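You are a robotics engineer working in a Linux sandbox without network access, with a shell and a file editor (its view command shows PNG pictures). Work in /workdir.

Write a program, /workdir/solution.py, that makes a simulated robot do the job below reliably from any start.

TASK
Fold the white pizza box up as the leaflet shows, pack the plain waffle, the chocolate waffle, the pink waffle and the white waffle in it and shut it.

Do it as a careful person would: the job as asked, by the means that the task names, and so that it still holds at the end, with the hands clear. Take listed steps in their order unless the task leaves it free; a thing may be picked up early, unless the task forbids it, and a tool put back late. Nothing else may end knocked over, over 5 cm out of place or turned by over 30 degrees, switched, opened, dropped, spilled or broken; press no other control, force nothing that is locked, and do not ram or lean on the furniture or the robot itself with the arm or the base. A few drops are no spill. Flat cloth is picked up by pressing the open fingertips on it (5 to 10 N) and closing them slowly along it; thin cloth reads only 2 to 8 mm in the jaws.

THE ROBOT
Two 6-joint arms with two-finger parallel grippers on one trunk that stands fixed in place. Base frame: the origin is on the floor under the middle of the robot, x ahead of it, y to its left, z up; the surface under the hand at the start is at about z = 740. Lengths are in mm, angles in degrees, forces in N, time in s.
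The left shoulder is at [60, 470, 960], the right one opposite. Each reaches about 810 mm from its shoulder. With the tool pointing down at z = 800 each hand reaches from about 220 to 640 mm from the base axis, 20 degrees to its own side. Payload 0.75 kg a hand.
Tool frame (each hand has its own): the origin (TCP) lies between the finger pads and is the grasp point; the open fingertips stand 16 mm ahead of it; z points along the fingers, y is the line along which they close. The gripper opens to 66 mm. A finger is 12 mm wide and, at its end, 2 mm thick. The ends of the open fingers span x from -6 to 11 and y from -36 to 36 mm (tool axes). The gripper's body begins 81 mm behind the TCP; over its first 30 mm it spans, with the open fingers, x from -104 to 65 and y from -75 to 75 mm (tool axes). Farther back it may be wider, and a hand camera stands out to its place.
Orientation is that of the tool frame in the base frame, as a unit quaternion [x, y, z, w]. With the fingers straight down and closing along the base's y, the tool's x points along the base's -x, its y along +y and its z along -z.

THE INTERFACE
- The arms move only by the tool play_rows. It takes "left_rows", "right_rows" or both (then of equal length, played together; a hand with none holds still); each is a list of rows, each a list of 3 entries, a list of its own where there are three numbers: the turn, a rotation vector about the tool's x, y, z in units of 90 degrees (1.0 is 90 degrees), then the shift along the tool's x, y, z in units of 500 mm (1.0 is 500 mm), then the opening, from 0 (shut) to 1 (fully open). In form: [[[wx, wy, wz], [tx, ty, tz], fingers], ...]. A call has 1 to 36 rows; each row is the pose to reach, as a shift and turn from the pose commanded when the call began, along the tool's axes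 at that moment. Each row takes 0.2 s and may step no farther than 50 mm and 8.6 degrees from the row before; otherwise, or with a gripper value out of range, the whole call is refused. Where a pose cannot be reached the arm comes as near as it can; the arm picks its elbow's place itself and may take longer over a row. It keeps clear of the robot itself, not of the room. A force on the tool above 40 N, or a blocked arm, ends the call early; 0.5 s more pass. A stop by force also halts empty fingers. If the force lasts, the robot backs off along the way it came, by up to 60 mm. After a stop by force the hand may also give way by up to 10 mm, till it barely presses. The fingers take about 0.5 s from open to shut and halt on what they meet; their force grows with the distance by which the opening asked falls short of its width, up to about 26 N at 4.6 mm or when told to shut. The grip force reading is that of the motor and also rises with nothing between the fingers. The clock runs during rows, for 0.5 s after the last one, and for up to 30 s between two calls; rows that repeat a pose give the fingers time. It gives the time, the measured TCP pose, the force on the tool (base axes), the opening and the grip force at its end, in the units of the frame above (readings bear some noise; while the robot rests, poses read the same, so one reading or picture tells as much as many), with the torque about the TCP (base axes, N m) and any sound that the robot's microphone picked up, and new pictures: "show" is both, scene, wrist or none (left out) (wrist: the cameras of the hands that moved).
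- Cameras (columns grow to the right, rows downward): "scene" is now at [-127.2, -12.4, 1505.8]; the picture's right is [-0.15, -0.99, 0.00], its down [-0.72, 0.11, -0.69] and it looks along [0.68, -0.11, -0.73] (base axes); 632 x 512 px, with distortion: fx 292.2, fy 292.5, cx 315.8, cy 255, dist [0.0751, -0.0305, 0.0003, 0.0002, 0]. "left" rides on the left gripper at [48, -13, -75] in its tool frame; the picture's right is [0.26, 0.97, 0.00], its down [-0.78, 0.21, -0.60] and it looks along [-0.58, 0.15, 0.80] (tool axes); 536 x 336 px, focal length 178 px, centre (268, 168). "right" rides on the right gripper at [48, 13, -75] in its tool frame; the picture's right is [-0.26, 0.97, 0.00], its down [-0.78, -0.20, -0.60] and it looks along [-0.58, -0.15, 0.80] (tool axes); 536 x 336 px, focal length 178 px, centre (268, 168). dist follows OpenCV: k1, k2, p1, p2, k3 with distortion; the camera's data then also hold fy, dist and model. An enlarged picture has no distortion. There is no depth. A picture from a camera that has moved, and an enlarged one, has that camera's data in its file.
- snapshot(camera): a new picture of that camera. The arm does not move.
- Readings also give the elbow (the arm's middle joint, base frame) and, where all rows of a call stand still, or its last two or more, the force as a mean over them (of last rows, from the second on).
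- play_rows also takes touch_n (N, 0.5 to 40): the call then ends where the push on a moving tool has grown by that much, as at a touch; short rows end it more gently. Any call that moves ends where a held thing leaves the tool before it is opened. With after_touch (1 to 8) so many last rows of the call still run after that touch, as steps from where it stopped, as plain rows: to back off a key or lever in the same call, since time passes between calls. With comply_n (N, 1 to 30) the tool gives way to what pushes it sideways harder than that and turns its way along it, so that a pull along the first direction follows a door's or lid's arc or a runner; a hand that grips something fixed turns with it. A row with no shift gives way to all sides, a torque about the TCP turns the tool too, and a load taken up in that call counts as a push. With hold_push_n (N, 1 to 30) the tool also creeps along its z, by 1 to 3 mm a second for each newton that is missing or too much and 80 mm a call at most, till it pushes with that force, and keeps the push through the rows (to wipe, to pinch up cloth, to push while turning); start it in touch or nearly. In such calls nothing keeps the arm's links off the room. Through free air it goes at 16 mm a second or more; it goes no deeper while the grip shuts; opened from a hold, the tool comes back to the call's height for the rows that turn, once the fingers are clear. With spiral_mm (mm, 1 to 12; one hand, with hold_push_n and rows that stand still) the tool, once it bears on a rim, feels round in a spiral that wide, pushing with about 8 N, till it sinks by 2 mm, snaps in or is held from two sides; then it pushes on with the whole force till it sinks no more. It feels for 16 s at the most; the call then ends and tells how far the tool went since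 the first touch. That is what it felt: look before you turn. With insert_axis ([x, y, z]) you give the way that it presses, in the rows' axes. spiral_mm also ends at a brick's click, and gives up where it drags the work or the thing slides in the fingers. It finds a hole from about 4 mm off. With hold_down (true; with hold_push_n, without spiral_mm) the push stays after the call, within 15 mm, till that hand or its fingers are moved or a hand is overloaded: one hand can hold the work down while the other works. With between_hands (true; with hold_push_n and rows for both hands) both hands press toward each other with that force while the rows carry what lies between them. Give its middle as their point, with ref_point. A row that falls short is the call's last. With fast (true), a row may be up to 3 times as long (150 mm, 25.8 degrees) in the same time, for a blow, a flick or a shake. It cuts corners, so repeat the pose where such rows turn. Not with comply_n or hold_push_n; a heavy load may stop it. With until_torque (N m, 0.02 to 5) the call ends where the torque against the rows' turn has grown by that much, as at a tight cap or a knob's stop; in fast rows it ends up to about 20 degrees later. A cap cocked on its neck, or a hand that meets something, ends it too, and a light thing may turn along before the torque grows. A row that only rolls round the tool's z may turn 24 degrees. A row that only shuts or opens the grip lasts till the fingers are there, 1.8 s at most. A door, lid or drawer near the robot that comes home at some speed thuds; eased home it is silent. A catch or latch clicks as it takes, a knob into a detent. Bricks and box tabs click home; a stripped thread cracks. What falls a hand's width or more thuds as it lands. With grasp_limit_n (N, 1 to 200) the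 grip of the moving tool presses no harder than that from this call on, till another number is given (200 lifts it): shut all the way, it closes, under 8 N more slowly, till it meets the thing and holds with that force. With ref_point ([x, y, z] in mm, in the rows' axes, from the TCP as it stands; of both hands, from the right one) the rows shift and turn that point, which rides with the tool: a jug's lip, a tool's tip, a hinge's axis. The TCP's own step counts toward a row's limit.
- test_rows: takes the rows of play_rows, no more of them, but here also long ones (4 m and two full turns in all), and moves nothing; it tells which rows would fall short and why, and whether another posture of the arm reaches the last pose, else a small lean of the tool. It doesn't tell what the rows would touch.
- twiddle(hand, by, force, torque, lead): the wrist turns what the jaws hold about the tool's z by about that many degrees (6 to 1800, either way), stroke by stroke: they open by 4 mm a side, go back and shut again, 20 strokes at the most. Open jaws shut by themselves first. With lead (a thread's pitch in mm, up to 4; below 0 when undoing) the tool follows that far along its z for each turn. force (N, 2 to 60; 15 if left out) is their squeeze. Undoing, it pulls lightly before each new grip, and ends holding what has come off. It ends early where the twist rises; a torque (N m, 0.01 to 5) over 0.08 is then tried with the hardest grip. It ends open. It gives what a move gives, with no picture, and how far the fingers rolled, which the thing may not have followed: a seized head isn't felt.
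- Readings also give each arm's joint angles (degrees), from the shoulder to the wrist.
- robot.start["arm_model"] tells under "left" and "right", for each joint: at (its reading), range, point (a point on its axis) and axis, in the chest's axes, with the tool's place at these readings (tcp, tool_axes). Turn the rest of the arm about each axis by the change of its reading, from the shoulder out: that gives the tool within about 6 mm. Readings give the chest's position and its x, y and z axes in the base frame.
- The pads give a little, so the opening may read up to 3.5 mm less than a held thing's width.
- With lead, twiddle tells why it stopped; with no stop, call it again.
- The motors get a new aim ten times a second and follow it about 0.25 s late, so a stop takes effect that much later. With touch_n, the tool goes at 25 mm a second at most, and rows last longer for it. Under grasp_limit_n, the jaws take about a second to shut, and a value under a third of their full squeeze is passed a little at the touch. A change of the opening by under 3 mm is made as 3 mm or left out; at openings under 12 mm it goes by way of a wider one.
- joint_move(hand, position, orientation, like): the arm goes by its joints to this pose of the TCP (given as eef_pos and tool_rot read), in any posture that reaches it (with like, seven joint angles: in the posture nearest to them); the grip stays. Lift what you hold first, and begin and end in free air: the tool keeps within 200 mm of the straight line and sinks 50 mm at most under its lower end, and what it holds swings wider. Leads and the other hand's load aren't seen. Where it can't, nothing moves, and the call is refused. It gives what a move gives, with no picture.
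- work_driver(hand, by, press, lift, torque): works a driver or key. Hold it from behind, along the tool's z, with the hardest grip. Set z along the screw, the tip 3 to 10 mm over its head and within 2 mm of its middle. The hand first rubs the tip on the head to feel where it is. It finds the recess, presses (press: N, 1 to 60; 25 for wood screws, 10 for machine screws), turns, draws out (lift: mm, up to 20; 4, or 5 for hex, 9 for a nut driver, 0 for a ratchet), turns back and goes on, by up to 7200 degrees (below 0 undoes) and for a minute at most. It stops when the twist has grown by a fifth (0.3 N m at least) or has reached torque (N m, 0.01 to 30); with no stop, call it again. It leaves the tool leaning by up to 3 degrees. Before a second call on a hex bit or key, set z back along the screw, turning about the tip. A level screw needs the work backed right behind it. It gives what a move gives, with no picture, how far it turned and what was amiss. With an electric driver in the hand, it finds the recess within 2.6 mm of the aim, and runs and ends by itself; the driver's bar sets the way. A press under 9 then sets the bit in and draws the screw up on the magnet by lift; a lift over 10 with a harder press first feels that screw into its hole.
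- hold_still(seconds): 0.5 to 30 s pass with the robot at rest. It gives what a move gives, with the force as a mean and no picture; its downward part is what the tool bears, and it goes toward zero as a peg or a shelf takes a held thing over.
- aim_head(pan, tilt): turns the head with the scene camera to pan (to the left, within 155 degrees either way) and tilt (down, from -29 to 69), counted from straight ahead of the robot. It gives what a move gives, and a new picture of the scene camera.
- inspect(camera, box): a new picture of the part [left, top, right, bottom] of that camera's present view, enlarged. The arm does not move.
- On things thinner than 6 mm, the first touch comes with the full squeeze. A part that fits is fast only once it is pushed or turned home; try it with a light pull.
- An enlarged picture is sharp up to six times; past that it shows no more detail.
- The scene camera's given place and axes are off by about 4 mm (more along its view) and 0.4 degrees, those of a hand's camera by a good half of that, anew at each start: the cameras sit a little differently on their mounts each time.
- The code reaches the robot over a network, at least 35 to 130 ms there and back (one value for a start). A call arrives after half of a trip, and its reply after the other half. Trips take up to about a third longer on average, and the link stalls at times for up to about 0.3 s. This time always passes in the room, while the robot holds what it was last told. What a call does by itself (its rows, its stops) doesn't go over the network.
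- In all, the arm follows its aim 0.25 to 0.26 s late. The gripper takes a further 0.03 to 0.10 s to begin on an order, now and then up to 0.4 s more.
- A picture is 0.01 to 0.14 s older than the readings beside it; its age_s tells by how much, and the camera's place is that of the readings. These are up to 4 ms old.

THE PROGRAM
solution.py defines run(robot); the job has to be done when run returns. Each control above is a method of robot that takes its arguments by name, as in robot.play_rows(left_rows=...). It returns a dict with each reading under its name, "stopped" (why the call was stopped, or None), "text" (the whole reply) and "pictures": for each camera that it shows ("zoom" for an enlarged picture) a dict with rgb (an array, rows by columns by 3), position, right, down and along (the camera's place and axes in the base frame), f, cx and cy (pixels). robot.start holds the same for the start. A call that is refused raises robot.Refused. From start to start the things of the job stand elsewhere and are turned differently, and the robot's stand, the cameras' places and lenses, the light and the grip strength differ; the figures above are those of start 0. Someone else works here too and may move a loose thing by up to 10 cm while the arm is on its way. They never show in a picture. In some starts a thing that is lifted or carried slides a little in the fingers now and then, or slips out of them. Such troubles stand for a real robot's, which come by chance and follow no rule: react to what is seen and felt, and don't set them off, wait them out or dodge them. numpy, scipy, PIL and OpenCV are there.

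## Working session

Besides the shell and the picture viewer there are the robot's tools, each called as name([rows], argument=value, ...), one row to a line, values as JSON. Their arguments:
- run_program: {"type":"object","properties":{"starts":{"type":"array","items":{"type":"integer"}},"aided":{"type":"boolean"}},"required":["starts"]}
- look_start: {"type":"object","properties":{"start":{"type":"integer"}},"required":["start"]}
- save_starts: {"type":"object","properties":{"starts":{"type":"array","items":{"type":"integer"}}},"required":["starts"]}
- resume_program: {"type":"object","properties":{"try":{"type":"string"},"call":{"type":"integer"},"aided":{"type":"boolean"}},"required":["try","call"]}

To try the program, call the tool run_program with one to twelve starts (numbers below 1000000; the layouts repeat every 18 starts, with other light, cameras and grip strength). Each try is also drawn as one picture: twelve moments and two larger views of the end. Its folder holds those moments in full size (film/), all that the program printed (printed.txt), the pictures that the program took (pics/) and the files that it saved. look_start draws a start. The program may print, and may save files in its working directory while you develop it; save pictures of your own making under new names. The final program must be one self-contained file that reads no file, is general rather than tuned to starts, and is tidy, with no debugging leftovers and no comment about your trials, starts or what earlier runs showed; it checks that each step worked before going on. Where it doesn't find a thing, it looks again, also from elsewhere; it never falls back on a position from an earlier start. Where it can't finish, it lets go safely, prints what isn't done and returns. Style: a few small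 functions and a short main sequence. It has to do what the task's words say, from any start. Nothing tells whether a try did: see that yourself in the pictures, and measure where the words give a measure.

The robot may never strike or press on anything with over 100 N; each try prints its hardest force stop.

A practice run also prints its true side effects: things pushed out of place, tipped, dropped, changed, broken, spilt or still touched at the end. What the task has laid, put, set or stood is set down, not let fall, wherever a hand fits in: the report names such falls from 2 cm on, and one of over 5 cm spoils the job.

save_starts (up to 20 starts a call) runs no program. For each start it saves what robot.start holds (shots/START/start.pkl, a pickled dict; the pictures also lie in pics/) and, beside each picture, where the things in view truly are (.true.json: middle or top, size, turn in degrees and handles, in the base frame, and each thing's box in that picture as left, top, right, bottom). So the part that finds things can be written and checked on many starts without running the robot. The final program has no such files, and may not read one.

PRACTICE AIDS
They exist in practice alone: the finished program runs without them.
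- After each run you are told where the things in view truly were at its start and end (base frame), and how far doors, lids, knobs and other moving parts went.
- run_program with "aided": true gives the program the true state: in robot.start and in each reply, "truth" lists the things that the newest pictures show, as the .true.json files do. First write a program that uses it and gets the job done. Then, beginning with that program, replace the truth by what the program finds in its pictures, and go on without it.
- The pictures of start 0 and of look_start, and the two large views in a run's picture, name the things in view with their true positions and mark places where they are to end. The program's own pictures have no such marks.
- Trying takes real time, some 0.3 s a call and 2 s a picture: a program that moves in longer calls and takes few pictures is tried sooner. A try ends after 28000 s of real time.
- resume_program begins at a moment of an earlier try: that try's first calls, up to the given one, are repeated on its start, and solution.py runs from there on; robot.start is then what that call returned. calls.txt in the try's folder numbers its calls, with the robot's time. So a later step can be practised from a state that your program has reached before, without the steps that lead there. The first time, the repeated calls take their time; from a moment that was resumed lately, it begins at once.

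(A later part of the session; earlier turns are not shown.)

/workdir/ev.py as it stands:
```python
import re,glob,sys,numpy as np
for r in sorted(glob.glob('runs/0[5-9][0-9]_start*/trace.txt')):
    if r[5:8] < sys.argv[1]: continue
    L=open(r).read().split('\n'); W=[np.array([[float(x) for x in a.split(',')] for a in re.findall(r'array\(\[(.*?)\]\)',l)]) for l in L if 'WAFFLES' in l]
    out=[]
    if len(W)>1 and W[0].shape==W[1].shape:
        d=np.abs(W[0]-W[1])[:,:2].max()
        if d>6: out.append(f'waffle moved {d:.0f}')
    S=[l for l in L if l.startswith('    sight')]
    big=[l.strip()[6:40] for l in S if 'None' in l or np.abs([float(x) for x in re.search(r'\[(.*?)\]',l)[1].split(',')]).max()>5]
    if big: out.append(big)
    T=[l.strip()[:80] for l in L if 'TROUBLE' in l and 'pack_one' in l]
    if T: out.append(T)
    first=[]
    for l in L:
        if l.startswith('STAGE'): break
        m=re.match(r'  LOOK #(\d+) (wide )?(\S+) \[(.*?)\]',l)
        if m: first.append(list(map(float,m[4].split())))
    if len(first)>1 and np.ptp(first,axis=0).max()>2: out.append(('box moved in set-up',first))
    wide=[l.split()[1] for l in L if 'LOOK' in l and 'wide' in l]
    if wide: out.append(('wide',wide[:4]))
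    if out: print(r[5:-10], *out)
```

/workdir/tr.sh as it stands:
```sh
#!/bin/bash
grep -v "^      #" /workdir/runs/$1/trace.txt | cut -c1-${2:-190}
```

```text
truly, at the start (base frame, mm): white pizza box middle [429.0, 166.0, 741.0], turned -177.0 degrees; plain waffle middle [272.0, -261.0, 760.0], turned -90.0 degrees; white pizza box inside top [429.0, 165.0, 743.0], turned -177.0 degrees; chocolate waffle middle [356.0, -265.0, 760.0], turned -97.0 degrees; pink waffle middle [440.0, -269.0, 760.0], turned -91.0 degrees; white waffle middle [524.0, -273.0, 760.0], turned -95.0 degrees; power valve middle [480.0, -403.0, 792.0], turned -90.0 degrees; power valve middle [415.0, -403.0, 792.0], turned -90.0 degrees; power valve middle [480.0, -468.0, 792.0], turned -90.0 degrees; power valve middle [350.0, -403.0, 792.0], turned -90.0 degrees; rectifier valve middle [415.0, -468.0, 792.0], turned -90.0 degrees; valve block middle [415.0, -435.0, 748.0], turned -90.0 degrees; waffle board middle [398.0, -267.0, 745.0], turned -93.0 degrees; small valve middle [350.0, -468.0, 778.0], turned -90.0 degrees; small valve middle [260.0, -395.0, 778.0], turned -90.0 degrees; small valve middle [260.0, -445.0, 778.0], turned -90.0 degrees
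truly, at the end (base frame, mm): white pizza box middle [376.0, -72.0, 741.0], turned 0.0 degrees; plain waffle middle [423.0, -32.0, 753.0], turned 0.0 degrees; white pizza box inside top [376.0, -70.0, 743.0], turned 0.0 degrees; pink waffle middle [422.0, -97.0, 753.0], turned -180.0 degrees; white waffle middle [333.0, -98.0, 753.0], turned 180.0 degrees; power valve middle [350.0, -403.0, 792.0], turned -90.0 degrees; small valve middle [260.0, -395.0, 778.0], turned -90.0 degrees; small valve middle [260.0, -445.0, 778.0], turned -90.0 degrees; small valve middle [350.0, -468.0, 778.0], turned -90.0 degrees; power valve middle [415.0, -403.0, 792.0], turned -90.0 degrees; small valve middle [260.0, -495.0, 778.0], turned -90.0 degrees; ball castor middle [282.0, 418.0, 753.0], turned -90.0 degrees; wheel unit middle [282.0, 486.0, 769.0], turned -90.0 degrees; rectifier valve middle [415.0, -468.0, 792.0], turned -90.0 degrees; small valve block middle [260.0, -445.0, 748.0], turned -90.0 degrees; side brush middle [396.0, 439.0, 747.0], turned -90.0 degrees
truly, parts that move: white pizza box right back ear turns from 90 (shut) to 0 (open) degrees: 0 at the start, -42.1 to 154.8 on the way, 89.4 at the end; white pizza box back wall turns from 90 (shut) to 0 (open) degrees: -0 at the start, -0.6 to 90.5 on the way, 87.5 at the end; white pizza box right lid wing turns from 90 (shut) to 0 (open) degrees: 0 at the start, 0 to 172 on the way, 99.5 at the end; white pizza box lid turns from 90 (shut) to 0 (open) degrees: 0 at the start, -0.9 to 92.5 on the way, 92.5 at the end; white pizza box right side turns from 90 (shut) to 0 (open) degrees: 0 at the start, 0 to 150.1 on the way, 89.9 at the end; white pizza box lid flap turns from 90 (shut) to 0 (open) degrees: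 0 at the start, 0 to 127.2 on the way, 87.2 at the end; white pizza box left back ear turns from 90 (shut) to 0 (open) degrees: 0 at the start, -29.6 to 156.7 on the way, 89.4 at the end; white pizza box left lid wing turns from 90 (shut) to 0 (open) degrees: 0 at the start, 0 to 167.7 on the way, 96.7 at the end
END t=1454 calls=724 retries=['get right side off x2', 'get left side off x2', 'fold right front ear x2', 'get left wing off x2', 'pack all waffles x5']

start 91: the program ran to its end; ended at 1416 s after 733 calls; force stops 0; side effects: none; picture: runs/073_start91/film.png
truly, at the start (base frame, mm): white pizza box middle [396.0, 40.0, 741.0], turned 22.0 degrees; plain waffle middle [419.0, -281.0, 760.0], turned -82.0 degrees; white pizza box inside top [395.0, 41.0, 743.0], turned 22.0 degrees; chocolate waffle middle [503.0, -274.0, 760.0], turned -89.0 degrees; pink waffle middle [587.0, -267.0, 760.0], turned -83.0 degrees; white waffle middle [671.0, -260.0, 760.0], turned -87.0 degrees; power valve middle [400.0, -403.0, 792.0], turned -90.0 degrees; power valve middle [465.0, -403.0, 792.0], turned -90.0 degrees; small valve middle [310.0, -395.0, 778.0], turned -90.0 degrees; small valve middle [310.0, -445.0, 778.0], turned -90.0 degrees; small valve middle [400.0, -468.0, 778.0], turned -90.0 degrees; rectifier valve middle [465.0, -468.0, 792.0], turned -90.0 degrees; power valve middle [530.0, -403.0, 792.0], turned -90.0 degrees; small valve middle [310.0, -495.0, 778.0], turned -90.0 degrees; small valve block middle [310.0, -445.0, 748.0], turned -90.0 degrees; white pizza box back wall middle [357.0, 137.0, 741.0], turned to -0.0 degrees (shut 90.0, open 0.0)
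truly, at the end (base frame, mm): white pizza box middle [377.0, -81.0, 741.0], turned -1.0 degrees; plain waffle middle [425.0, -44.0, 753.0], turned -1.0 degrees; white pizza box inside top [377.0, -79.0, 743.0], turned -1.0 degrees; chocolate waffle middle [335.0, -36.0, 753.0], turned 180.0 degrees; pink waffle middle [425.0, -107.0, 753.0], turned 179.0 degrees; white waffle middle [337.0, -108.0, 753.0], turned 179.0 degrees; small valve middle [310.0, -395.0, 778.0], turned -90.0 degrees; small valve middle [310.0, -445.0, 778.0], turned -90.0 degrees; power valve middle [400.0, -403.0, 792.0], turned -90.0 degrees; small valve middle [310.0, -495.0, 778.0], turned -90.0 degrees; small valve middle [400.0, -468.0, 778.0], turned -90.0 degrees; small valve block middle [310.0, -445.0, 748.0], turned -90.0 degrees; ball castor middle [332.0, 418.0, 753.0], turned -90.0 degrees; wheel unit middle [332.0, 486.0, 769.0], turned -90.0 degrees; power valve middle [465.0, -403.0, 792.0], turned -90.0 degrees; rectifier valve middle [465.0, -468.0, 792.0], turned -90.0 degrees
truly, parts that move: white pizza box back wall turns from 90 (shut) to 0 (open) degrees: -0 at the start, -0.4 to 90.5 on the way, 87.4 at the end; white pizza box lid flap turns from 90 (shut) to 0 (open) degrees: 0 at the start, 0 to 126.5 on the way, 87.8 at the end; white pizza box left side turns from 90 (shut) to 0 (open) degrees: 0 at the start, 0 to 148.2 on the way, 89.4 at the end; white pizza box left back ear turns from 90 (shut) to 0 (open) degrees: 0 at the start, -34.5 to 157.9 on the way, 89.4 at the end; white pizza box left front ear turns from 90 (shut) to 0 (open) degrees: -0 at the start, -34.5 to 114.4 on the way, 89.6 at the end; white pizza box front wall turns from 90 (shut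) to 0 (open) degrees: -0 at the start, -0.1 to 96 on the way, 89.5 at the end; white pizza box left lid wing turns from 90 (shut) to 0 (open) degrees: 0 at the start, 0 to 172 on the way, 99.5 at the end; white pizza box lid turns from 90 (shut) to 0 (open) degrees: -0 at the start, -0.6 to 91.8 on the way, 91.8 at the end
END t=1413 calls=733 retries=['get right side off x2', 'get left side off x2', 'square sides x2', 'lock front wall x2', 'get left wing off x2', 'get right wing off x2', 'pack all waffles x4']

start 92: the program ran to its end; ended at 1439 s after 705 calls; force stops 1, the hardest at 40 N; side effects: none; picture: runs/073_start92/film.png
truly, at the start (base frame, mm): white pizza box middle [434.0, 112.0, 741.0], turned 168.0 degrees; plain waffle middle [590.0, -260.0, 760.0], turned 96.0 degrees; white pizza box inside top [433.0, 110.0, 743.0], turned 168.0 degrees; chocolate waffle middle [506.0, -265.0, 760.0], turned 89.0 degrees; pink waffle middle [423.0, -270.0, 760.0], turned 95.0 degrees; white waffle middle [339.0, -275.0, 760.0], turned 91.0 degrees; power valve middle [400.0, -403.0, 792.0], turned -90.0 degrees; small valve middle [310.0, -395.0, 778.0], turned -90.0 degrees; power valve middle [465.0, -403.0, 792.0], turned -90.0 degrees; waffle board middle [464.0, -267.0, 745.0], turned 93.0 degrees; white pizza box lid flap middle [372.0, -179.0, 741.0], turned to 0.0 degrees (shut 90.0, open 0.0); small valve middle [310.0, -445.0, 778.0], turned -90.0 degrees; white pizza box right side middle [305.0, 139.0, 741.0], turned to 0.0 degrees (shut 90.0, open 0.0); white pizza box right back ear middle [283.0, 38.0, 741.0], turned to 0.0 degrees (shut 90.0, open 0.0); small valve middle [400.0, -468.0, 778.0], turned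 -90.0 degrees; white pizza box back wall middle [412.0, 10.0, 741.0], turned to -0.0 degrees (shut 90.0, open 0.0)
truly, at the end (base frame, mm): white pizza box middle [372.0, -77.0, 741.0], turned -1.0 degrees; plain waffle middle [415.0, -39.0, 753.0], turned 0.0 degrees; white pizza box inside top [372.0, -75.0, 743.0], turned -1.0 degrees; chocolate waffle middle [327.0, -38.0, 753.0], turned -1.0 degrees; pink waffle middle [415.0, -103.0, 753.0], turned 0.0 degrees; white waffle middle [326.0, -102.0, 753.0], turned -1.0 degrees; small valve middle [310.0, -395.0, 778.0], turned -90.0 degrees; small valve middle [310.0, -445.0, 778.0], turned -90.0 degrees; power valve middle [400.0, -403.0, 792.0], turned -90.0 degrees; small valve middle [310.0, -495.0, 778.0], turned -90.0 degrees; ball castor middle [332.0, 418.0, 753.0], turned -90.0 degrees; small valve block middle [310.0, -445.0, 748.0], turned -90.0 degrees; wheel unit middle [332.0, 486.0, 769.0], turned -90.0 degrees; small valve middle [400.0, -468.0, 778.0], turned -90.0 degrees; power valve middle [465.0, -403.0, 792.0], turned -90.0 degrees; rectifier valve middle [465.0, -468.0, 792.0], turned -90.0 degrees
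truly, parts that move: white pizza box lid flap turns from 90 (shut) to 0 (open) degrees: 0 at the start, 0 to 125 on the way, 86.9 at the end; white pizza box right side turns from 90 (shut) to 0 (open) degrees: 0 at the start, 0 to 152.6 on the way, 89.9 at the end; white pizza box right back ear turns from 90 (shut) to 0 (open) degrees: 0 at the start, -51.7 to 159.1 on the way, 89.4 at the end; white pizza box back wall turns from 90 (shut) to 0 (open) degrees: -0 at the start, -0.6 to 90.5 on the way, 87.5 at the end; white pizza box lid turns from 90 (shut) to 0 (open) degrees: 0 at the start, -0.8 to 92.8 on the way, 92.8 at the end; white pizza box right lid wing turns from 90 (shut) to 0 (open) degrees: 0 at the start, 0 to 172 on the way, 99.4 at the end; white pizza box left lid wing turns from 90 (shut) to 0 (open) degrees: 0 at the start, 0 to 172 on the way, 99.2 at the end; white pizza box left back ear turns from 90 (shut) to 0 (open) degrees: 0 at the start, -29.4 to 156.2 on the way, 89.4 at the end
END t=1435 calls=705 retries=['get right side off x2', 'get left side off x2', 'get left wing off x2', 'get flap off table x2', 'pack all waffles x4']

start 93: the program ran to its end; ended at 1495 s after 748 calls; force stops 1, the hardest at 40 N; side effects: none; picture: runs/073_start93/film.png
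truly, at the start (base frame, mm): white pizza box middle [423.0, 181.0, 741.0], turned 170.0 degrees; plain waffle middle [600.0, -275.0, 760.0], turned 89.0 degrees; white pizza box inside top [423.0, 179.0, 743.0], turned 170.0 degrees; chocolate waffle middle [516.0, -270.0, 760.0], turned 82.0 degrees; pink waffle middle [432.0, -264.0, 760.0], turned 88.0 degrees; white waffle middle [348.0, -259.0, 760.0], turned 84.0 degrees; power valve middle [400.0, -403.0, 792.0], turned -90.0 degrees; small valve middle [310.0, -395.0, 778.0], turned -90.0 degrees; power valve middle [465.0, -403.0, 792.0], turned -90.0 degrees; waffle board middle [474.0, -267.0, 745.0], turned 86.0 degrees; white pizza box back wall middle [405.0, 78.0, 741.0], turned to -0.0 degrees (shut 90.0, open 0.0); white pizza box lid middle [387.0, -19.0, 741.0], turned to 0.0 degrees (shut 90.0, open 0.0); white pizza box right back ear middle [275.0, 102.0, 741.0], turned to 0.0 degrees (shut 90.0, open 0.0); small valve middle [310.0, -445.0, 778.0], turned -90.0 degrees; white pizza box right lid wing middle [267.0, -1.0, 741.0], turned to 0.0 degrees (shut 90.0, open 0.0); power valve middle [530.0, -403.0, 792.0], turned -90.0 degrees
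truly, at the end (base frame, mm): white pizza box middle [371.0, -63.0, 741.0], turned -1.0 degrees; plain waffle middle [420.0, -25.0, 753.0], turned -1.0 degrees; white pizza box inside top [371.0, -61.0, 743.0], turned -1.0 degrees; chocolate waffle middle [330.0, -23.0, 753.0], turned -1.0 degrees; pink waffle middle [414.0, -86.0, 753.0], turned -1.0 degrees; white waffle middle [327.0, -88.0, 753.0], turned -1.0 degrees; small valve middle [310.0, -395.0, 778.0], turned -90.0 degrees; small valve middle [310.0, -445.0, 778.0], turned -90.0 degrees; power valve middle [400.0, -403.0, 792.0], turned -90.0 degrees; small valve middle [310.0, -495.0, 778.0], turned -90.0 degrees; small valve block middle [310.0, -445.0, 748.0], turned -90.0 degrees; ball castor middle [332.0, 418.0, 753.0], turned -90.0 degrees; wheel unit middle [332.0, 486.0, 769.0], turned -90.0 degrees; small valve middle [400.0, -468.0, 778.0], turned -90.0 degrees; power valve middle [465.0, -403.0, 792.0], turned -90.0 degrees; rectifier valve middle [465.0, -468.0, 792.0], turned -90.0 degrees
truly, parts that move: white pizza box back wall turns from 90 (shut) to 0 (open) degrees: -0 at the start, -0.4 to 90.5 on the way, 87.5 at the end; white pizza box lid turns from 90 (shut) to 0 (open) degrees: 0 at the start, -0.8 to 92.7 on the way, 92.7 at the end; white pizza box right back ear turns from 90 (shut) to 0 (open) degrees: 0 at the start, -30.8 to 161.4 on the way, 89.5 at the end; white pizza box right lid wing turns from 90 (shut) to 0 (open) degrees: 0 at the start, 0 to 172 on the way, 99.4 at the end; white pizza box right front ear turns from 90 (shut) to 0 (open) degrees: -0 at the start, -30.8 to 158.8 on the way, 89.6 at the end; white pizza box lid flap turns from 90 (shut)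 to 0 (open) degrees: 0 at the start, 0 to 129.7 on the way, 87 at the end; white pizza box right side turns from 90 (shut) to 0 (open) degrees: 0 at the start, 0 to 147.4 on the way, 89.8 at the end; white pizza box left lid wing turns from 90 (shut) to 0 (open) degrees: 0 at the start, 0 to 172 on the way, 98.4 at the end
END t=1492 calls=748 retries=['get right side off x2', 'get left side off x2', 'fold right front ear x2', 'get left wing off x2', 'get flap off table x2', 'pack all waffles x4']

start 94: the program ran to its end; ended at 1323 s after 682 calls; force stops 0; side effects: none; picture: runs/073_start94/film.png
truly, at the start (base frame, mm): white pizza box middle [395.0, 137.0, 741.0], turned 174.0 degrees; plain waffle middle [327.0, -293.0, 760.0], turned -86.0 degrees; white pizza box inside top [394.0, 135.0, 743.0], turned 174.0 degrees; chocolate waffle middle [411.0, -292.0, 760.0], turned -93.0 degrees; pink waffle middle [495.0, -290.0, 760.0], turned -87.0 degrees; white waffle middle [579.0, -289.0, 760.0], turned -91.0 degrees; white pizza box back wall middle [384.0, 33.0, 741.0], turned to -0.0 degrees (shut 90.0, open 0.0); white pizza box right back ear middle [254.0, 46.0, 741.0], turned to 0.0 degrees (shut 90.0, open 0.0); power valve middle [400.0, -403.0, 792.0], turned -90.0 degrees; white pizza box right side middle [264.0, 150.0, 741.0], turned to 0.0 degrees (shut 90.0, open 0.0); white pizza box lid middle [375.0, -65.0, 741.0], turned to 0.0 degrees (shut 90.0, open 0.0); power valve middle [465.0, -403.0, 792.0], turned -90.0 degrees; white pizza box right lid wing middle [254.0, -57.0, 741.0], turned to 0.0 degrees (shut 90.0, open 0.0); small valve middle [310.0, -395.0, 778.0], turned -90.0 degrees; waffle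 board middle [453.0, -291.0, 745.0], turned -89.0 degrees; white pizza box left back ear middle [515.0, 21.0, 741.0], turned to 0.0 degrees (shut 90.0, open 0.0)
truly, at the end (base frame, mm): white pizza box middle [366.0, -72.0, 741.0], turned 0.0 degrees; plain waffle middle [413.0, -34.0, 753.0], turned 0.0 degrees; white pizza box inside top [366.0, -70.0, 743.0], turned 0.0 degrees; chocolate waffle middle [323.0, -34.0, 753.0], turned 180.0 degrees; pink waffle middle [409.0, -98.0, 753.0], turned 180.0 degrees; white waffle middle [318.0, -97.0, 753.0], turned 180.0 degrees; small valve middle [310.0, -395.0, 778.0], turned -90.0 degrees; small valve middle [310.0, -445.0, 778.0], turned -90.0 degrees; power valve middle [400.0, -403.0, 792.0], turned -90.0 degrees; small valve middle [310.0, -495.0, 778.0], turned -90.0 degrees; ball castor middle [332.0, 418.0, 753.0], turned -90.0 degrees; small valve block middle [310.0, -445.0, 748.0], turned -90.0 degrees; wheel unit middle [332.0, 486.0, 769.0], turned -90.0 degrees; small valve middle [400.0, -468.0, 778.0], turned -90.0 degrees; power valve middle [465.0, -403.0, 792.0], turned -90.0 degrees; rectifier valve middle [465.0, -468.0, 792.0], turned -90.0 degrees
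truly, parts that move: white pizza box back wall turns from 90 (shut) to 0 (open) degrees: -0 at the start, -0.5 to 90.5 on the way, 87.5 at the end; white pizza box right back ear turns from 90 (shut) to 0 (open) degrees: 0 at the start, -25 to 157.6 on the way, 89.4 at the end; white pizza box right side turns from 90 (shut) to 0 (open) degrees: 0 at the start, 0 to 145.2 on the way, 89.6 at the end; white pizza box lid turns from 90 (shut) to 0 (open) degrees: 0 at the start, -1 to 92.8 on the way, 92.8 at the end; white pizza box right lid wing turns from 90 (shut) to 0 (open) degrees: 0 at the start, 0 to 172 on the way, 99.1 at the end; white pizza box left back ear turns from 90 (shut) to 0 (open) degrees: 0 at the start, -28.6 to 154.9 on the way, 89.4 at the end; white pizza box right front ear turns from 90 (shut) to 0 (open) degrees: -0 at the start, -25.1 to 158.2 on the way, 89.6 at the end; white pizza box inner wall turns from 90 (shut) to 0 (open) degrees: -0 at the start, -0.1 to 109.4 on the way, 93.6 at the end
END t=1320 calls=682 retries=['get left side off x2', 'get right side off x2', 'get liner off table x2', 'move box x2', 'pack all waffles x4']

start 95: the program ran to its end; ended at 1436 s after 729 calls; force stops 1, the hardest at 40 N; side effects: none; picture: runs/073_start95/film.png
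truly, at the start (base frame, mm): white pizza box middle [429.0, 78.0, 741.0], turned 167.0 degrees; plain waffle middle [567.0, -317.0, 760.0], turned 101.0 degrees; white pizza box inside top [429.0, 76.0, 743.0], turned 167.0 degrees; chocolate waffle middle [484.0, -329.0, 760.0], turned 94.0 degrees; pink waffle middle [401.0, -340.0, 760.0], turned 100.0 degrees; white waffle middle [318.0, -352.0, 760.0], turned 96.0 degrees; power valve middle [400.0, -453.0, 792.0], turned -90.0 degrees; power valve middle [465.0, -453.0, 792.0], turned -90.0 degrees; small valve middle [310.0, -445.0, 778.0], turned -90.0 degrees; small valve middle [310.0, -495.0, 778.0], turned -90.0 degrees; small valve middle [400.0, -518.0, 778.0], turned -90.0 degrees; rectifier valve middle [465.0, -518.0, 792.0], turned -90.0 degrees; waffle board middle [442.0, -335.0, 745.0], turned 98.0 degrees; power valve middle [530.0, -453.0, 792.0], turned -90.0 degrees; small valve block middle [310.0, -495.0, 748.0], turned -90.0 degrees; small valve middle [310.0, -545.0, 778.0], turned -90.0 degrees
truly, at the end (base frame, mm): white pizza box middle [375.0, -66.0, 741.0], turned 0.0 degrees; plain waffle middle [424.0, -28.0, 753.0], turned 179.0 degrees; white pizza box inside top [375.0, -64.0, 743.0], turned 0.0 degrees; chocolate waffle middle [330.0, -28.0, 753.0], turned 0.0 degrees; pink waffle middle [418.0, -91.0, 753.0], turned 0.0 degrees; white waffle middle [330.0, -92.0, 753.0], turned 0.0 degrees; small valve middle [310.0, -445.0, 778.0], turned -90.0 degrees; power valve middle [400.0, -453.0, 792.0], turned -90.0 degrees; small valve middle [310.0, -495.0, 778.0], turned -90.0 degrees; wheel unit middle [332.0, 436.0, 769.0], turned -90.0 degrees; ball castor middle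 [332.0, 368.0, 753.0], turned -90.0 degrees; wheel unit middle [332.0, 506.0, 769.0], turned -90.0 degrees; small valve middle [310.0, -545.0, 778.0], turned -90.0 degrees; small valve block middle [310.0, -495.0, 748.0], turned -90.0 degrees; power valve middle [465.0, -453.0, 792.0], turned -90.0 degrees; small valve middle [400.0, -518.0, 778.0], turned -90.0 degrees
truly, parts that move: white pizza box back wall turns from 90 (shut) to 0 (open) degrees: -0 at the start, -0.3 to 90.5 on the way, 87.6 at the end; white pizza box right back ear turns from 90 (shut) to 0 (open) degrees: 0 at the start, -48 to 161.7 on the way, 89.5 at the end; white pizza box lid turns from 90 (shut) to 0 (open) degrees: 0 at the start, -1 to 93.5 on the way, 93.5 at the end; white pizza box right lid wing turns from 90 (shut) to 0 (open) degrees: 0 at the start, 0 to 172 on the way, 98.7 at the end; white pizza box right side turns from 90 (shut) to 0 (open) degrees: 0 at the start, 0 to 151.6 on the way, 89.9 at the end; white pizza box lid flap turns from 90 (shut) to 0 (open) degrees: 0 at the start, 0 to 123.6 on the way, 86.2 at the end; white pizza box left back ear turns from 90 (shut) to 0 (open) degrees: 0 at the start, -27.9 to 157.1 on the way, 89.4 at the end; white pizza box left lid wing turns from 90 (shut) to 0 (open) degrees: 0 at the start, 0 to 172 on the way, 99 at the end
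END t=1433 calls=729 retries=['get right side off x2', 'get left side off x2', 'get liner off table x3', 'get right wing off x2', 'get left wing off x2', 'get flap off table x2', 'pack all waffles x4']

start 96: the program ran to its end; ended at 1507 s after 738 calls; force stops 1, the hardest at 40 N; side effects: none; picture: runs/073_start96/film.png
truly, at the start (base frame, mm): white pizza box middle [438.0, 133.0, 741.0], turned 164.0 degrees; plain waffle middle [657.0, -323.0, 760.0], turned 82.0 degrees; white pizza box inside top [438.0, 131.0, 743.0], turned 164.0 degrees; chocolate waffle middle [574.0, -307.0, 760.0], turned 75.0 degrees; pink waffle middle [492.0, -290.0, 760.0], turned 81.0 degrees; white waffle middle [410.0, -274.0, 760.0], turned 77.0 degrees; power valve middle [450.0, -453.0, 792.0], turned -90.0 degrees; small valve middle [360.0, -445.0, 778.0], turned -90.0 degrees; power valve middle [515.0, -453.0, 792.0], turned -90.0 degrees; small valve middle [360.0, -495.0, 778.0], turned -90.0 degrees; waffle board middle [533.0, -299.0, 745.0], turned 79.0 degrees; white pizza box right back ear middle [283.0, 69.0, 741.0], turned to 0.0 degrees (shut 90.0, open 0.0); white pizza box lid flap middle [356.0, -154.0, 741.0], turned to 0.0 degrees (shut 90.0, open 0.0); white pizza box back wall middle [409.0, 32.0, 741.0], turned to -0.0 degrees (shut 90.0, open 0.0); white pizza box right side middle [312.0, 169.0, 741.0], turned to -0.0 degrees (shut 90.0, open 0.0); small valve middle [450.0, -518.0, 778.0], turned -90.0 degrees
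truly, at the end (base frame, mm): white pizza box middle [384.0, -74.0, 741.0], turned -1.0 degrees; plain waffle middle [422.0, -35.0, 753.0], turned -1.0 degrees; white pizza box inside top [384.0, -72.0, 743.0], turned -1.0 degrees; chocolate waffle middle [341.0, -36.0, 753.0], turned -1.0 degrees; pink waffle middle [428.0, -98.0, 753.0], turned -1.0 degrees; white waffle middle [340.0, -100.0, 753.0], turned -1.0 degrees; small valve middle [360.0, -445.0, 778.0], turned -90.0 degrees; small valve middle [360.0, -495.0, 778.0], turned -90.0 degrees; wheel unit middle [382.0, 436.0, 769.0], turned -90.0 degrees; power valve middle [450.0, -453.0, 792.0], turned -90.0 degrees; ball castor middle [382.0, 368.0, 753.0], turned -90.0 degrees; small valve middle [360.0, -545.0, 778.0], turned -90.0 degrees; wheel unit middle [382.0, 506.0, 769.0], turned -90.0 degrees; small valve block middle [360.0, -495.0, 748.0], turned -90.0 degrees; small valve middle [450.0, -518.0, 778.0], turned -90.0 degrees; power valve middle [515.0, -453.0, 792.0], turned -90.0 degrees
truly, parts that move: white pizza box right back ear turns from 90 (shut) to 0 (open) degrees: 0 at the start, -44.3 to 159.9 on the way, 89.5 at the end; white pizza box lid flap turns from 90 (shut) to 0 (open) degrees: 0 at the start, 0 to 124.6 on the way, 86.8 at the end; white pizza box back wall turns from 90 (shut) to 0 (open) degrees: -0 at the start, -0.5 to 90.5 on the way, 87.5 at the end; white pizza box right side turns from 90 (shut) to 0 (open) degrees: -0 at the start, -0 to 150.6 on the way, 90 at the end; white pizza box right front ear turns from 90 (shut) to 0 (open) degrees: -0 at the start, -44.4 to 158.1 on the way, 89.6 at the end; white pizza box lid turns from 90 (shut) to 0 (open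) degrees: -0 at the start, -1.1 to 93 on the way, 93 at the end; white pizza box right lid wing turns from 90 (shut) to 0 (open) degrees: 0 at the start, 0 to 172 on the way, 100 at the end; white pizza box left lid wing turns from 90 (shut) to 0 (open) degrees: 0 at the start, 0 to 172 on the way, 99.3 at the end
END t=1504 calls=738 retries=['get right side off x2', 'get left side off x4', 'fold right front ear x2', 'get left wing off x2', 'pack all waffles x4']

start 97: the program ran to its end; ended at 1366 s after 689 calls; force stops 0; side effects: none; picture: runs/073_start97/film.png
truly, at the start (base frame, mm): white pizza box middle [455.0, 11.0, 741.0], turned -16.0 degrees; plain waffle middle [314.0, -262.0, 760.0], turned -106.0 degrees; white pizza box inside top [455.0, 13.0, 743.0], turned -16.0 degrees; chocolate waffle middle [394.0, -289.0, 760.0], turned -113.0 degrees; pink waffle middle [473.0, -317.0, 760.0], turned -107.0 degrees; white waffle middle [553.0, -344.0, 760.0], turned -111.0 degrees; white pizza box left side middle [328.0, 48.0, 741.0], turned to 0.0 degrees (shut 90.0, open 0.0); white pizza box left front ear middle [299.0, -53.0, 741.0], turned to -0.0 degrees (shut 90.0, open 0.0); white pizza box left back ear middle [358.0, 147.0, 741.0], turned to 0.0 degrees (shut 90.0, open 0.0); white pizza box front wall middle [426.0, -89.0, 741.0], turned to -0.0 degrees (shut 90.0, open 0.0); white pizza box wall top middle [418.0, -116.0, 741.0], turned to -0.0 degrees (shut 90.0, open 0.0); power valve middle [415.0, -453.0, 792.0], turned -90.0 degrees; white pizza box inner wall middle [410.0, -143.0, 741.0], turned to -0.0 degrees (shut 90.0, open 0.0); power valve middle [480.0, -453.0, 792.0], turned -90.0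 degrees; power valve middle [350.0, -453.0, 792.0], turned -90.0 degrees; rectifier valve middle [415.0, -518.0, 792.0], turned -90.0 degrees
truly, at the end (base frame, mm): white pizza box middle [379.0, -67.0, 741.0], turned -1.0 degrees; plain waffle middle [424.0, -28.0, 753.0], turned -1.0 degrees; chocolate waffle middle [335.0, -27.0, 753.0], turned 179.0 degrees; pink waffle middle [422.0, -92.0, 753.0], turned 179.0 degrees; white waffle middle [333.0, -91.0, 753.0], turned 179.0 degrees; power valve middle [350.0, -453.0, 792.0], turned -90.0 degrees; small valve middle [260.0, -445.0, 778.0], turned -90.0 degrees; wheel unit middle [282.0, 436.0, 769.0], turned -90.0 degrees; small valve middle [260.0, -495.0, 778.0], turned -90.0 degrees; power valve middle [415.0, -453.0, 792.0], turned -90.0 degrees; ball castor middle [282.0, 368.0, 753.0], turned -90.0 degrees; wheel unit middle [282.0, 506.0, 769.0], turned -90.0 degrees; small valve middle [350.0, -518.0, 778.0], turned -90.0 degrees; side brush middle [396.0, 389.0, 747.0], turned -90.0 degrees; small valve middle [260.0, -545.0, 778.0], turned -90.0 degrees; rectifier valve middle [415.0, -518.0, 792.0], turned -90.0 degrees
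truly, parts that move: white pizza box left side turns from 90 (shut) to 0 (open) degrees: 0 at the start, 0 to 148.1 on the way, 89.6 at the end; white pizza box left front ear turns from 90 (shut) to 0 (open) degrees: -0 at the start, -34.1 to 154.6 on the way, 89.6 at the end; white pizza box left back ear turns from 90 (shut) to 0 (open) degrees: 0 at the start, -34 to 158.6 on the way, 90.1 at the end; white pizza box front wall turns from 90 (shut) to 0 (open) degrees: -0 at the start, -0.1 to 91.3 on the way, 89.5 at the end; white pizza box wall top turns from 90 (shut) to 0 (open) degrees: -0 at the start, -0 to 95.8 on the way, 82.7 at the end; white pizza box inner wall turns from 90 (shut) to 0 (open) degrees: -0 at the start, -0 to 110.1 on the way, 96.4 at the end; white pizza box back wall turns from 90 (shut) to 0 (open) degrees: -0 at the start, -0.4 to 90.5 on the way, 87.9 at the end; white pizza box right side turns from 90 (shut) to 0 (open) degrees: 0 at the start, 0 to 144.4 on the way, 89.3 at the end
END t=1362 calls=689 retries=['get left side off x2', 'get right side off x2', 'get left wing off x2', 'get right wing off x2', 'get flap off table x2', 'pack all waffles x4']

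start 104: the program ran to its end; ended at 1537 s after 739 calls; force stops 0; side effects: chocolate waffle was let fall 4 cm into its place; picture: runs/073_start104/film.png
truly, at the start (base frame, mm): white pizza box middle [383.0, 198.0, 741.0], turned -173.0 degrees; plain waffle middle [764.0, -264.0, 760.0], turned 96.0 degrees; white pizza box inside top [384.0, 196.0, 743.0], turned -173.0 degrees; chocolate waffle middle [680.0, -268.0, 760.0], turned 89.0 degrees; pink waffle middle [596.0, -273.0, 760.0], turned 95.0 degrees; white waffle middle [512.0, -277.0, 760.0], turned 91.0 degrees; white pizza box back wall middle [396.0, 94.0, 741.0], turned to -0.0 degrees (shut 90.0, open 0.0); white pizza box right back ear middle [266.0, 79.0, 741.0], turned to 0.0 degrees (shut 90.0, open 0.0); white pizza box right side middle [253.0, 182.0, 741.0], turned to 0.0 degrees (shut 90.0, open 0.0); white pizza box left back ear middle [527.0, 111.0, 741.0], turned to 0.0 degrees (shut 90.0, open 0.0); white pizza box left side middle [514.0, 214.0, 741.0], turned to 0.0 degrees (shut 90.0, open 0.0); white pizza box lid middle [409.0, -4.0, 741.0], turned to 0.0 degrees (shut 90.0, open 0.0); white pizza box front wall middle [371.0, 301.0, 741.0], turned to -0.0 degrees (shut 90.0, open 0.0); amplifier chassis middle [465.0, -715.0, 796.0], turned -90.0 degrees; white pizza box wall top middle [367.0, 330.0, 741.0], turned to -0.0 degrees (shut 90.0, open 0.0); white pizza box right lid wing middle [289.0, -22.0, 741.0], turned to 0.0 degrees (shut 90.0, open 0.0)
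truly, at the end (base frame, mm): white pizza box middle [383.0, -65.0, 741.0], turned -1.0 degrees; plain waffle middle [747.0, -270.0, 760.0], turned 96.0 degrees; white pizza box inside top [383.0, -64.0, 743.0], turned -1.0 degrees; chocolate waffle middle [423.0, -20.0, 753.0], turned -175.0 degrees; pink waffle middle [336.0, -27.0, 753.0], turned 0.0 degrees; white waffle middle [428.0, -93.0, 753.0], turned 0.0 degrees; small valve middle [310.0, -395.0, 778.0], turned -90.0 degrees; small valve middle [310.0, -445.0, 778.0], turned -90.0 degrees; power valve middle [400.0, -403.0, 792.0], turned -90.0 degrees; small valve middle [310.0, -495.0, 778.0], turned -90.0 degrees; small valve block middle [310.0, -445.0, 748.0], turned -90.0 degrees; ball castor middle [332.0, 418.0, 753.0], turned -90.0 degrees; small valve middle [400.0, -468.0, 778.0], turned -90.0 degrees; wheel unit middle [332.0, 486.0, 769.0], turned -90.0 degrees; white pizza box lid flap middle [386.0, 192.0, 848.0], turned to 63.4 degrees (shut 90.0, open 0.0); power valve middle [465.0, -403.0, 792.0], turned -90.0 degrees
truly, parts that move: white pizza box back wall turns from 90 (shut) to 0 (open) degrees: -0 at the start, -0.9 to 90.5 on the way, 26.6 at the end; white pizza box right back ear turns from 90 (shut) to 0 (open) degrees: 0 at the start, -35.2 to 158.3 on the way, 87.4 at the end; white pizza box right side turns from 90 (shut) to 0 (open) degrees: 0 at the start, 0 to 148.4 on the way, 90.1 at the end; white pizza box left back ear turns from 90 (shut) to 0 (open) degrees: 0 at the start, -21.5 to 158 on the way, 82.3 at the end; white pizza box left side turns from 90 (shut) to 0 (open) degrees: 0 at the start, 0 to 143.9 on the way, 89 at the end; white pizza box lid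 turns from 90 (shut) to 0 (open) degrees: 0 at the start, -1 to 11.9 on the way, -1 at the end; white pizza box front wall turns from 90 (shut) to 0 (open) degrees: -0 at the start, -1.4 to 91.2 on the way, 89.5 at the end; white pizza box wall top turns from 90 (shut) to 0 (open) degrees: -0 at the start, -0 to 97.3 on the way, 84.3 at the end
Stopped: could not pack all the waffles. Not done: packing the waffles, shutting the box.
END t=1527 calls=739 retries=['get left side off x2', 'get right side off x2', 'get left wing off x2', 'pack all waffles x14']
```

```bash
cd /workdir; sed -n '/STAGE 1_0 .*pack all/,$p' runs/073_start104/trace.txt | grep -v -E "LOOK|inspe|park" | cut -c1-150 | head -90
```

```text
STAGE 1_0 call 559 t=1132 pack all the waffles
      #560 1139s joint pack_one<next_one R tip[ 687.2 -262.6  858.7] F[-12.  -3.  -1.] w31.7 
      #561 1142s play_ pack_one<next_one R tip[ 690.  -264.   794.3] F[1. 0. 1.] w65.9 
      #562 1142s snaps sight_waffle<sight_waffle 
    sight (array([-7., -4.,  2.]), np.float64(761.0))
      #563 1144s play_ pack_one<next_one R tip[ 681.  -267.1  755.8] F[-6. -2.  6.] w65.9 
      #564 1145s play_ pack_one<next_one R tip[ 683.1 -267.   756.1] F[-0.  0.  6.] w65.9 
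      #565 1147s play_ pack_one<next_one R tip[ 683.3 -266.4  753.9] F[2. 1. 6.] w50.0 
      #566 1149s hold_ pack_one<next_one 
      #567 1151s play_ pack_one<next_one R tip[ 680.9 -268.4  803.4] F[-3. -1. -1.] w18.7 
   STOP #567 ['pack_one', 'next_one'] stopped in row 5 (right hand): the held thing left the tool; the commanded pose is now the measured one
  TROUBLE Slip stopped in row 5 (right hand): the held thing left the tool; the commanded pose is now the measured one @ next_one>pack_one>move>play>c
      #568 1152s play_ let_go<let_go R tip[ 680.7 -268.5  803.5] F[-3. -1. -0.] w2.2 
      #569 1153s play_ let_go<let_go R tip[ 680.6 -268.5  803.5] F[-3. -1. -1.] w15.8 
      #570 1155s play_ let_go<let_go R tip[ 680.5 -268.5  803.6] F[-3. -1. -0.] w65.5 
      #571 1156s play_ let_go<let_go R tip[ 671.2 -273.4  828.4] F[14.  4. -1.] w65.5 
      #572 1159s play_ rise<let_go R tip[ 624.3 -298.4  940. ] F[10.  4.  1.] w65.5 
  WAFFLES [array([ 774., -260.,   96.]), array([ 694., -266.,   92.]), array([ 604., -270.,   96.]), array([ 518., -274.,   92.])]
STAGE 1_1 call 576 t=1162 pack all the waffles
      #577 1168s joint pack_one<next_one R tip[ 693.5 -265.3  858.4] F[-12.  -2.  -0.] w65.5 
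      #578 1171s play_ pack_one<next_one R tip[ 694.6 -265.9  796.9] F[2. 1. 3.] w65.5 
      #579 1171s snaps sight_waffle<sight_waffle 
    sight (array([-7., -2., -1.]), np.float64(761.0))
      #580 1173s play_ pack_one<next_one R tip[ 687.5 -268.7  756.4] F[-11.  -3.   6.] w65.9 
      #581 1175s play_ pack_one<next_one R tip[ 689.8 -268.   756.6] F[-7. -1.  5.] w65.9 
      #582 1177s play_ pack_one<next_one R tip[ 691.8 -267.6  754.4] F[7. 2. 7.] w48.6 
      #583 1178s hold_ pack_one<next_one 
      #584 1185s play_ pack_one<next_one R tip[428.7 -25.  815.4] F[-10.  -9.   1.] w45.4 
      #585 1185s snaps sight_waffle<sight_waffle 
    sight (array([-2., -2.,  0.]), np.float64(827.5))
  TROUBLE Trouble the right arm cannot reach [439. -25. 771.] @ next_one>pack_one>move>play>orders
      #586 1186s play_ let_go<let_go R tip[428.4 -25.6 813.1] F[4. 4. 1.] w45.4 
      #587 1187s play_ let_go<let_go R tip[426.6 -27.1 809.4] F[-5. -4.  0.] w59.4 
      #588 1188s play_ let_go<let_go R tip[427.6 -26.2 814. ] F[-9. -8.  0.] w65.5 
      #589 1190s play_ let_go<let_go R tip[436.3 -36.  833.5] F[-1. -1. -2.] w65.5 
      #590 1193s play_ rise<let_go R tip[411.6 -80.6 951.9] F[10.  8.  1.] w65.5 
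  WAFFLES [array([ 774., -260.,   96.]), array([424., -16.,   4.]), array([ 604., -268.,   96.]), array([ 520., -274.,   92.])]
STAGE 1_2 call 594 t=1195 pack all the waffles
      #595 1202s joint pack_one<next_one R tip[ 604.7 -269.5  857.1] F[-11.  -4.  -1.] w65.5 
      #596 1204s play_ pack_one<next_one R tip[ 603.5 -267.2  795.3] F[0. 1. 3.] w65.5 
      #597 1204s snaps sight_waffle<sight_waffle 
    sight (array([-6.,  0., -1.]), np.float64(761.0))
      #598 1206s play_ pack_one<next_one R tip[ 596.2 -269.8  751.2] F[-2. -1.  3.] w65.5 
      #599 1208s play_ pack_one<next_one R tip[ 599.3 -268.6  749. ] F[-11.  -4.   3.] w65.5 
      #600 1210s play_ pack_one<next_one R tip[ 600.9 -267.9  748.5] F[6. 2. 2.] w46.8 
      #601 1212s hold_ pack_one<next_one 
      #602 1218s play_ pack_one<next_one R tip[340.  -23.1 816.6] F[-4. -8. -1.] w46.8 
      #603 1218s snaps sight_waffle<sight_waffle 
    sight (array([1., 0., 0.]), np.float64(827.5))
      #604 1221s play_ pack_one<next_one R tip[341.4 -24.7 758. ] F[0. 1. 1.] w46.8 
      #605 1222s play_ pack_one<next_one R tip[340.  -23.8 753.6] F[0. 1. 2.] w46.8 
      #606 1223s play_ pack_one<next_one R tip[340.5 -24.6 752.6] F[1. 2. 2.] w57.6 
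      #607 1224s play_ pack_one<next_one R tip[341.5 -24.2 768.8] F[ 0.  0. -3.] w57.6 
      #608 1228s play_ rise<pack_one R tip[321.1 -73.5 928.4] F[ 4.  7. -1.] w57.6 
  WAFFLES [array([ 774., -260.,   96.]), array([424., -16.,   4.]), array([336., -22.,   0.]), array([ 520., -274.,   92.])]
STAGE 1_3 call 613 t=1230 pack all the waffles
      #614 1243s joint pack_one<next_one R tip[ 518.7 -276.   855. ] F[-6. -3.  0.] w57.6 
      #615 1245s play_ pack_one<next_one R tip[ 520.3 -273.1  795.5] F[ 1. -0.  1.] w65.9 
      #616 1245s snaps sight_waffle<sight_waffle 
    sight (array([-5., -1., -1.]), np.float64(771.0))
      #617 1247s play_ pack_one<next_one R tip[ 514.  -275.7  762.7] F[1. 0. 2.] w65.9 
      #618 1248s play_ pack_one<next_one R tip[ 514.4 -275.3  759.8] F[-6. -3.  1.] w65.9 
      #619 1250s play_ pack_one<next_one R tip[ 515.4 -274.7  759.8] F[-3. -1.  1.] w46.8 
      #620 1252s hold_ pack_one<next_one 
      #621 1258s play_ pack_one<next_one R tip[429.  -87.5 815.3] F[-5. -6.  1.] w46.8 
      #622 1258s snaps sight_waffle<sight_waffle 
    sight (array([-1.,  1.,  1.]), np.float64(827.5))
      #623 1260s play_ pack_one<next_one R tip[429.3 -89.5 757.7] F[0. 0. 2.] w46.8 
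      #624 1261s play_ pack_one<next_one R tip[429.4 -89.7 754.3] F[-6. -5.  2.] w46.8 
      #625 1262s play_ pack_one<next_one R tip[429.7 -88.9 754.2] F[-4. -4.  2.] w58.0 
      #626 1264s play_ pack_one<next_one R tip[429.7 -89.6 769. ] F[ 0.  0. -3.] w58.0 
      #627 1268s play_ rise<pack_one R tip[ 403.4 -135.   929.6] F[ 6.  6. -1.] w58.0 
  WAFFLES [array([ 774., -260.,   96.]), array([424., -16.,   4.]), array([336., -24.,   0.]), array([428., -88.,   0.])]
STAGE 1_4 call 632 t=1270 pack all the waffles
      #633 1282s joint come_down<draw_nearer R tip[ 704.3 -289.4  946.8] F[-8. -2. -1.] w58.0 
      #634 1286s play_ come_down<draw_nearer R tip[ 761.1 -263.1  780.8] F[-8. -3.  3.] w0.0 
      #635 1288s play_ come_down<draw_nearer R tip[ 762.  -263.4  774.5] F[3. 1. 2.] w0.0 
      #636 1289s play_ draw_nearer<next_one R tip[ 751.9 -266.6  772.7] F[14.  5. -4.] w0.0 
      #637 1292s play_ draw_nearer<next_one R tip[ 655.3 -294.6  771.9] F[ 7.  2. -4.] w0.0 
      #638 1296s play_ rise<draw_nearer R tip[ 605.7 -319.4  931.5] F[ 7.  2. -2.] w0.0 
  WAFFLES [array([ 774., -260.,   96.]), array([424., -16.,   4.]), array([336., -24.,   0.]), array([428., -88.,   0.])]
STAGE 1_5 call 642 t=1298 pack all the waffles
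      #643 1304s joint come_down<draw_nearer R tip[ 704.1 -289.3  947.7] F[-8. -2. -1.] w0.0 
      #644 1308s play_ come_down<draw_nearer R tip[ 762.4 -263.   782.9] F[-5. -1.  2.] w0.0 
      #645 1309s play_ come_down<draw_nearer R tip[ 760.4 -265.4  770.1] F[-7. -2.  2.] w0.0 
      #646 1311s play_ draw_nearer<next_one R tip[ 752.6 -266.2  770.4] F[14.  4. -4.] w0.0 
      #647 1314s play_ draw_nearer<next_one R tip[ 655.6 -294.   769.3] F[ 8.  2. -4.] w0.0 
      #648 1318s play_ rise<draw_nearer R tip[ 605.4 -318.3  931.2] F[ 6.  3. -1.] w0.0 
  WAFFLES [array([ 772., -260.,   96.]), array([424., -16.,   4.]), array([336., -24.,   0.]), array([428., -88.,   0.])]
STAGE 1_6 call 652 t=1320 pack all the waffles
```

```bash
cd /workdir; ./tr.sh 073_start90 170 | sed -n '/STAGE 1_0 .*pack all/,$p' | grep -v LOOK | cut -c1-170; for r in $(ls runs | grep ^073); do echo "== $r slips: $(grep -c 'STOP.*held thing left' runs/$r/trace.txt)"; grep -E "TROUBLE|REFUSED|TEXT" runs/$r/trace.txt | grep -v "heard: click" | cut -c1-70,130-220; done; python3 ev.py 073
```

```text
STAGE 1_0 call 605 t=1239 pack all the waffles
    sight (array([-1.,  1., -2.]), np.float64(771.0))
    sight (array([-1.,  1.,  0.]), np.float64(827.5))
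  WAFFLES [array([430., -22.,   0.]), array([ 366., -264.,   84.]), array([ 450., -268.,   88.]), array([ 534., -274.,   84.])]
STAGE 1_1 call 622 t=1273 pack all the waffles
    sight (array([-3.,  1., -1.]), np.float64(771.0))
    sight (array([-2.,  1.,  0.]), np.float64(827.5))
  WAFFLES [array([430., -22.,   0.]), array([342., -22.,   0.]), array([ 450., -268.,   88.]), array([ 534., -274.,   84.])]
STAGE 1_2 call 640 t=1304 pack all the waffles
    sight None
  TROUBLE Trouble the waffle is not where it was seen @ next_one>pack_one
  WAFFLES [array([430., -22.,   0.]), array([342., -22.,   0.]), array([ 356., -260.,   92.]), array([ 534., -274.,   84.])]
STAGE 1_3 call 651 t=1322 pack all the waffles
    sight (array([-2.,  1., -1.]), np.float64(771.0))
    sight (array([-1.,  2.,  0.]), np.float64(827.5))
  WAFFLES [array([430., -24.,   0.]), array([342., -24.,   0.]), array([428., -88.,   0.]), array([ 534., -274.,   84.])]
STAGE 1_4 call 668 t=1354 pack all the waffles
    sight (array([-5.,  1.,  1.]), np.float64(771.0))
    sight (array([ 0., -0.,  0.]), np.float64(827.5))
  WAFFLES [array([430., -26.,   0.]), array([342., -26.,   0.]), array([428., -90.,   0.]), array([340., -90.,   0.])]
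STAGE 1_0 call 686 t=1386 shut the lid
    cost easiest tuck_lid 0 [0, -1]
    cost easiest from_behind 0 [0, -90]
END t=1454 calls=724 retries=['get right side off x2', 'get left side off x2', 'fold right front ear x2', 'get left wing off x2', 'pack all waffles x5']
== 073_start104 slips: 2
  TROUBLE Slip stopped in row 5 (right hand): the held thing left the >pack_one>move>play>check
  TROUBLE Trouble the right arm cannot reach [439. -25. 771.] @ next_o
  TROUBLE Trouble could not pack all the waffles @ pack>achieve>achiev
== 073_start87 slips: 0
  TROUBLE Trouble there is no way for the hand to get there @ tow>easi
  TROUBLE Trouble there is no way for the hand to get there @ tow>easi
== 073_start88 slips: 2
== 073_start89 slips: 2
  TROUBLE Trouble stopped in row 10 (left hand): the force on the toolstop); th @ act>pinch_up>move>play>check
  TROUBLE Trouble stopped in row 9 (left hand): the force on the tool top); the @ act>pinch_up>move>play>check
== 073_start90 slips: 0
  TROUBLE Trouble the card has jammed @ act>sweep>carry
  TROUBLE Trouble the waffle is not where it was seen @ next_one>pack_
== 073_start91 slips: 1
  TROUBLE Trouble the card has jammed @ act>sweep>carry
  TROUBLE Trouble the card has jammed @ act>roll_over>carry
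== 073_start92 slips: 1
  TROUBLE Trouble stopped in row 9 (right hand): the force on the toolstop); th @ act>click_tabs>rise>move>play>check
== 073_start93 slips: 1
  TROUBLE Trouble stopped in row 3 (left hand): the force on the tool top); the @ act>sweep>carry>play>check
== 073_start94 slips: 0
== 073_start95 slips: 1
  TROUBLE Trouble stopped in row 10 (left hand): the force on the toolstop); th @ act>pinch_up>move>play>check
== 073_start96 slips: 1
  TROUBLE Trouble stopped in row 4 (left hand): the force on the tool top); the @ act>pinch_up>move>play>check
  TROUBLE Trouble the card has jammed @ act>sweep>carry
== 073_start97 slips: 1
073_start104 ['(array([-7., -4.,  2.]), np.float6', '(array([-7., -2., -1.]), np.float6', '(array([-6.,  0., -1.]), np.float6'] ['TROUBLE Slip stopped in row 5 (right hand): the held thing left the tool; the co', 'TROUBLE Trouble the right arm cannot reach [439. -25. 771.] @ next_one>pack_one>']
073_start89 ['(array([-6., -4., -2.]), np.float6']
073_start90 ['None'] ['TROUBLE Trouble the waffle is not where it was seen @ next_one>pack_one']
073_start93 ['(array([-7., -2.,  2.]), np.float6']
```

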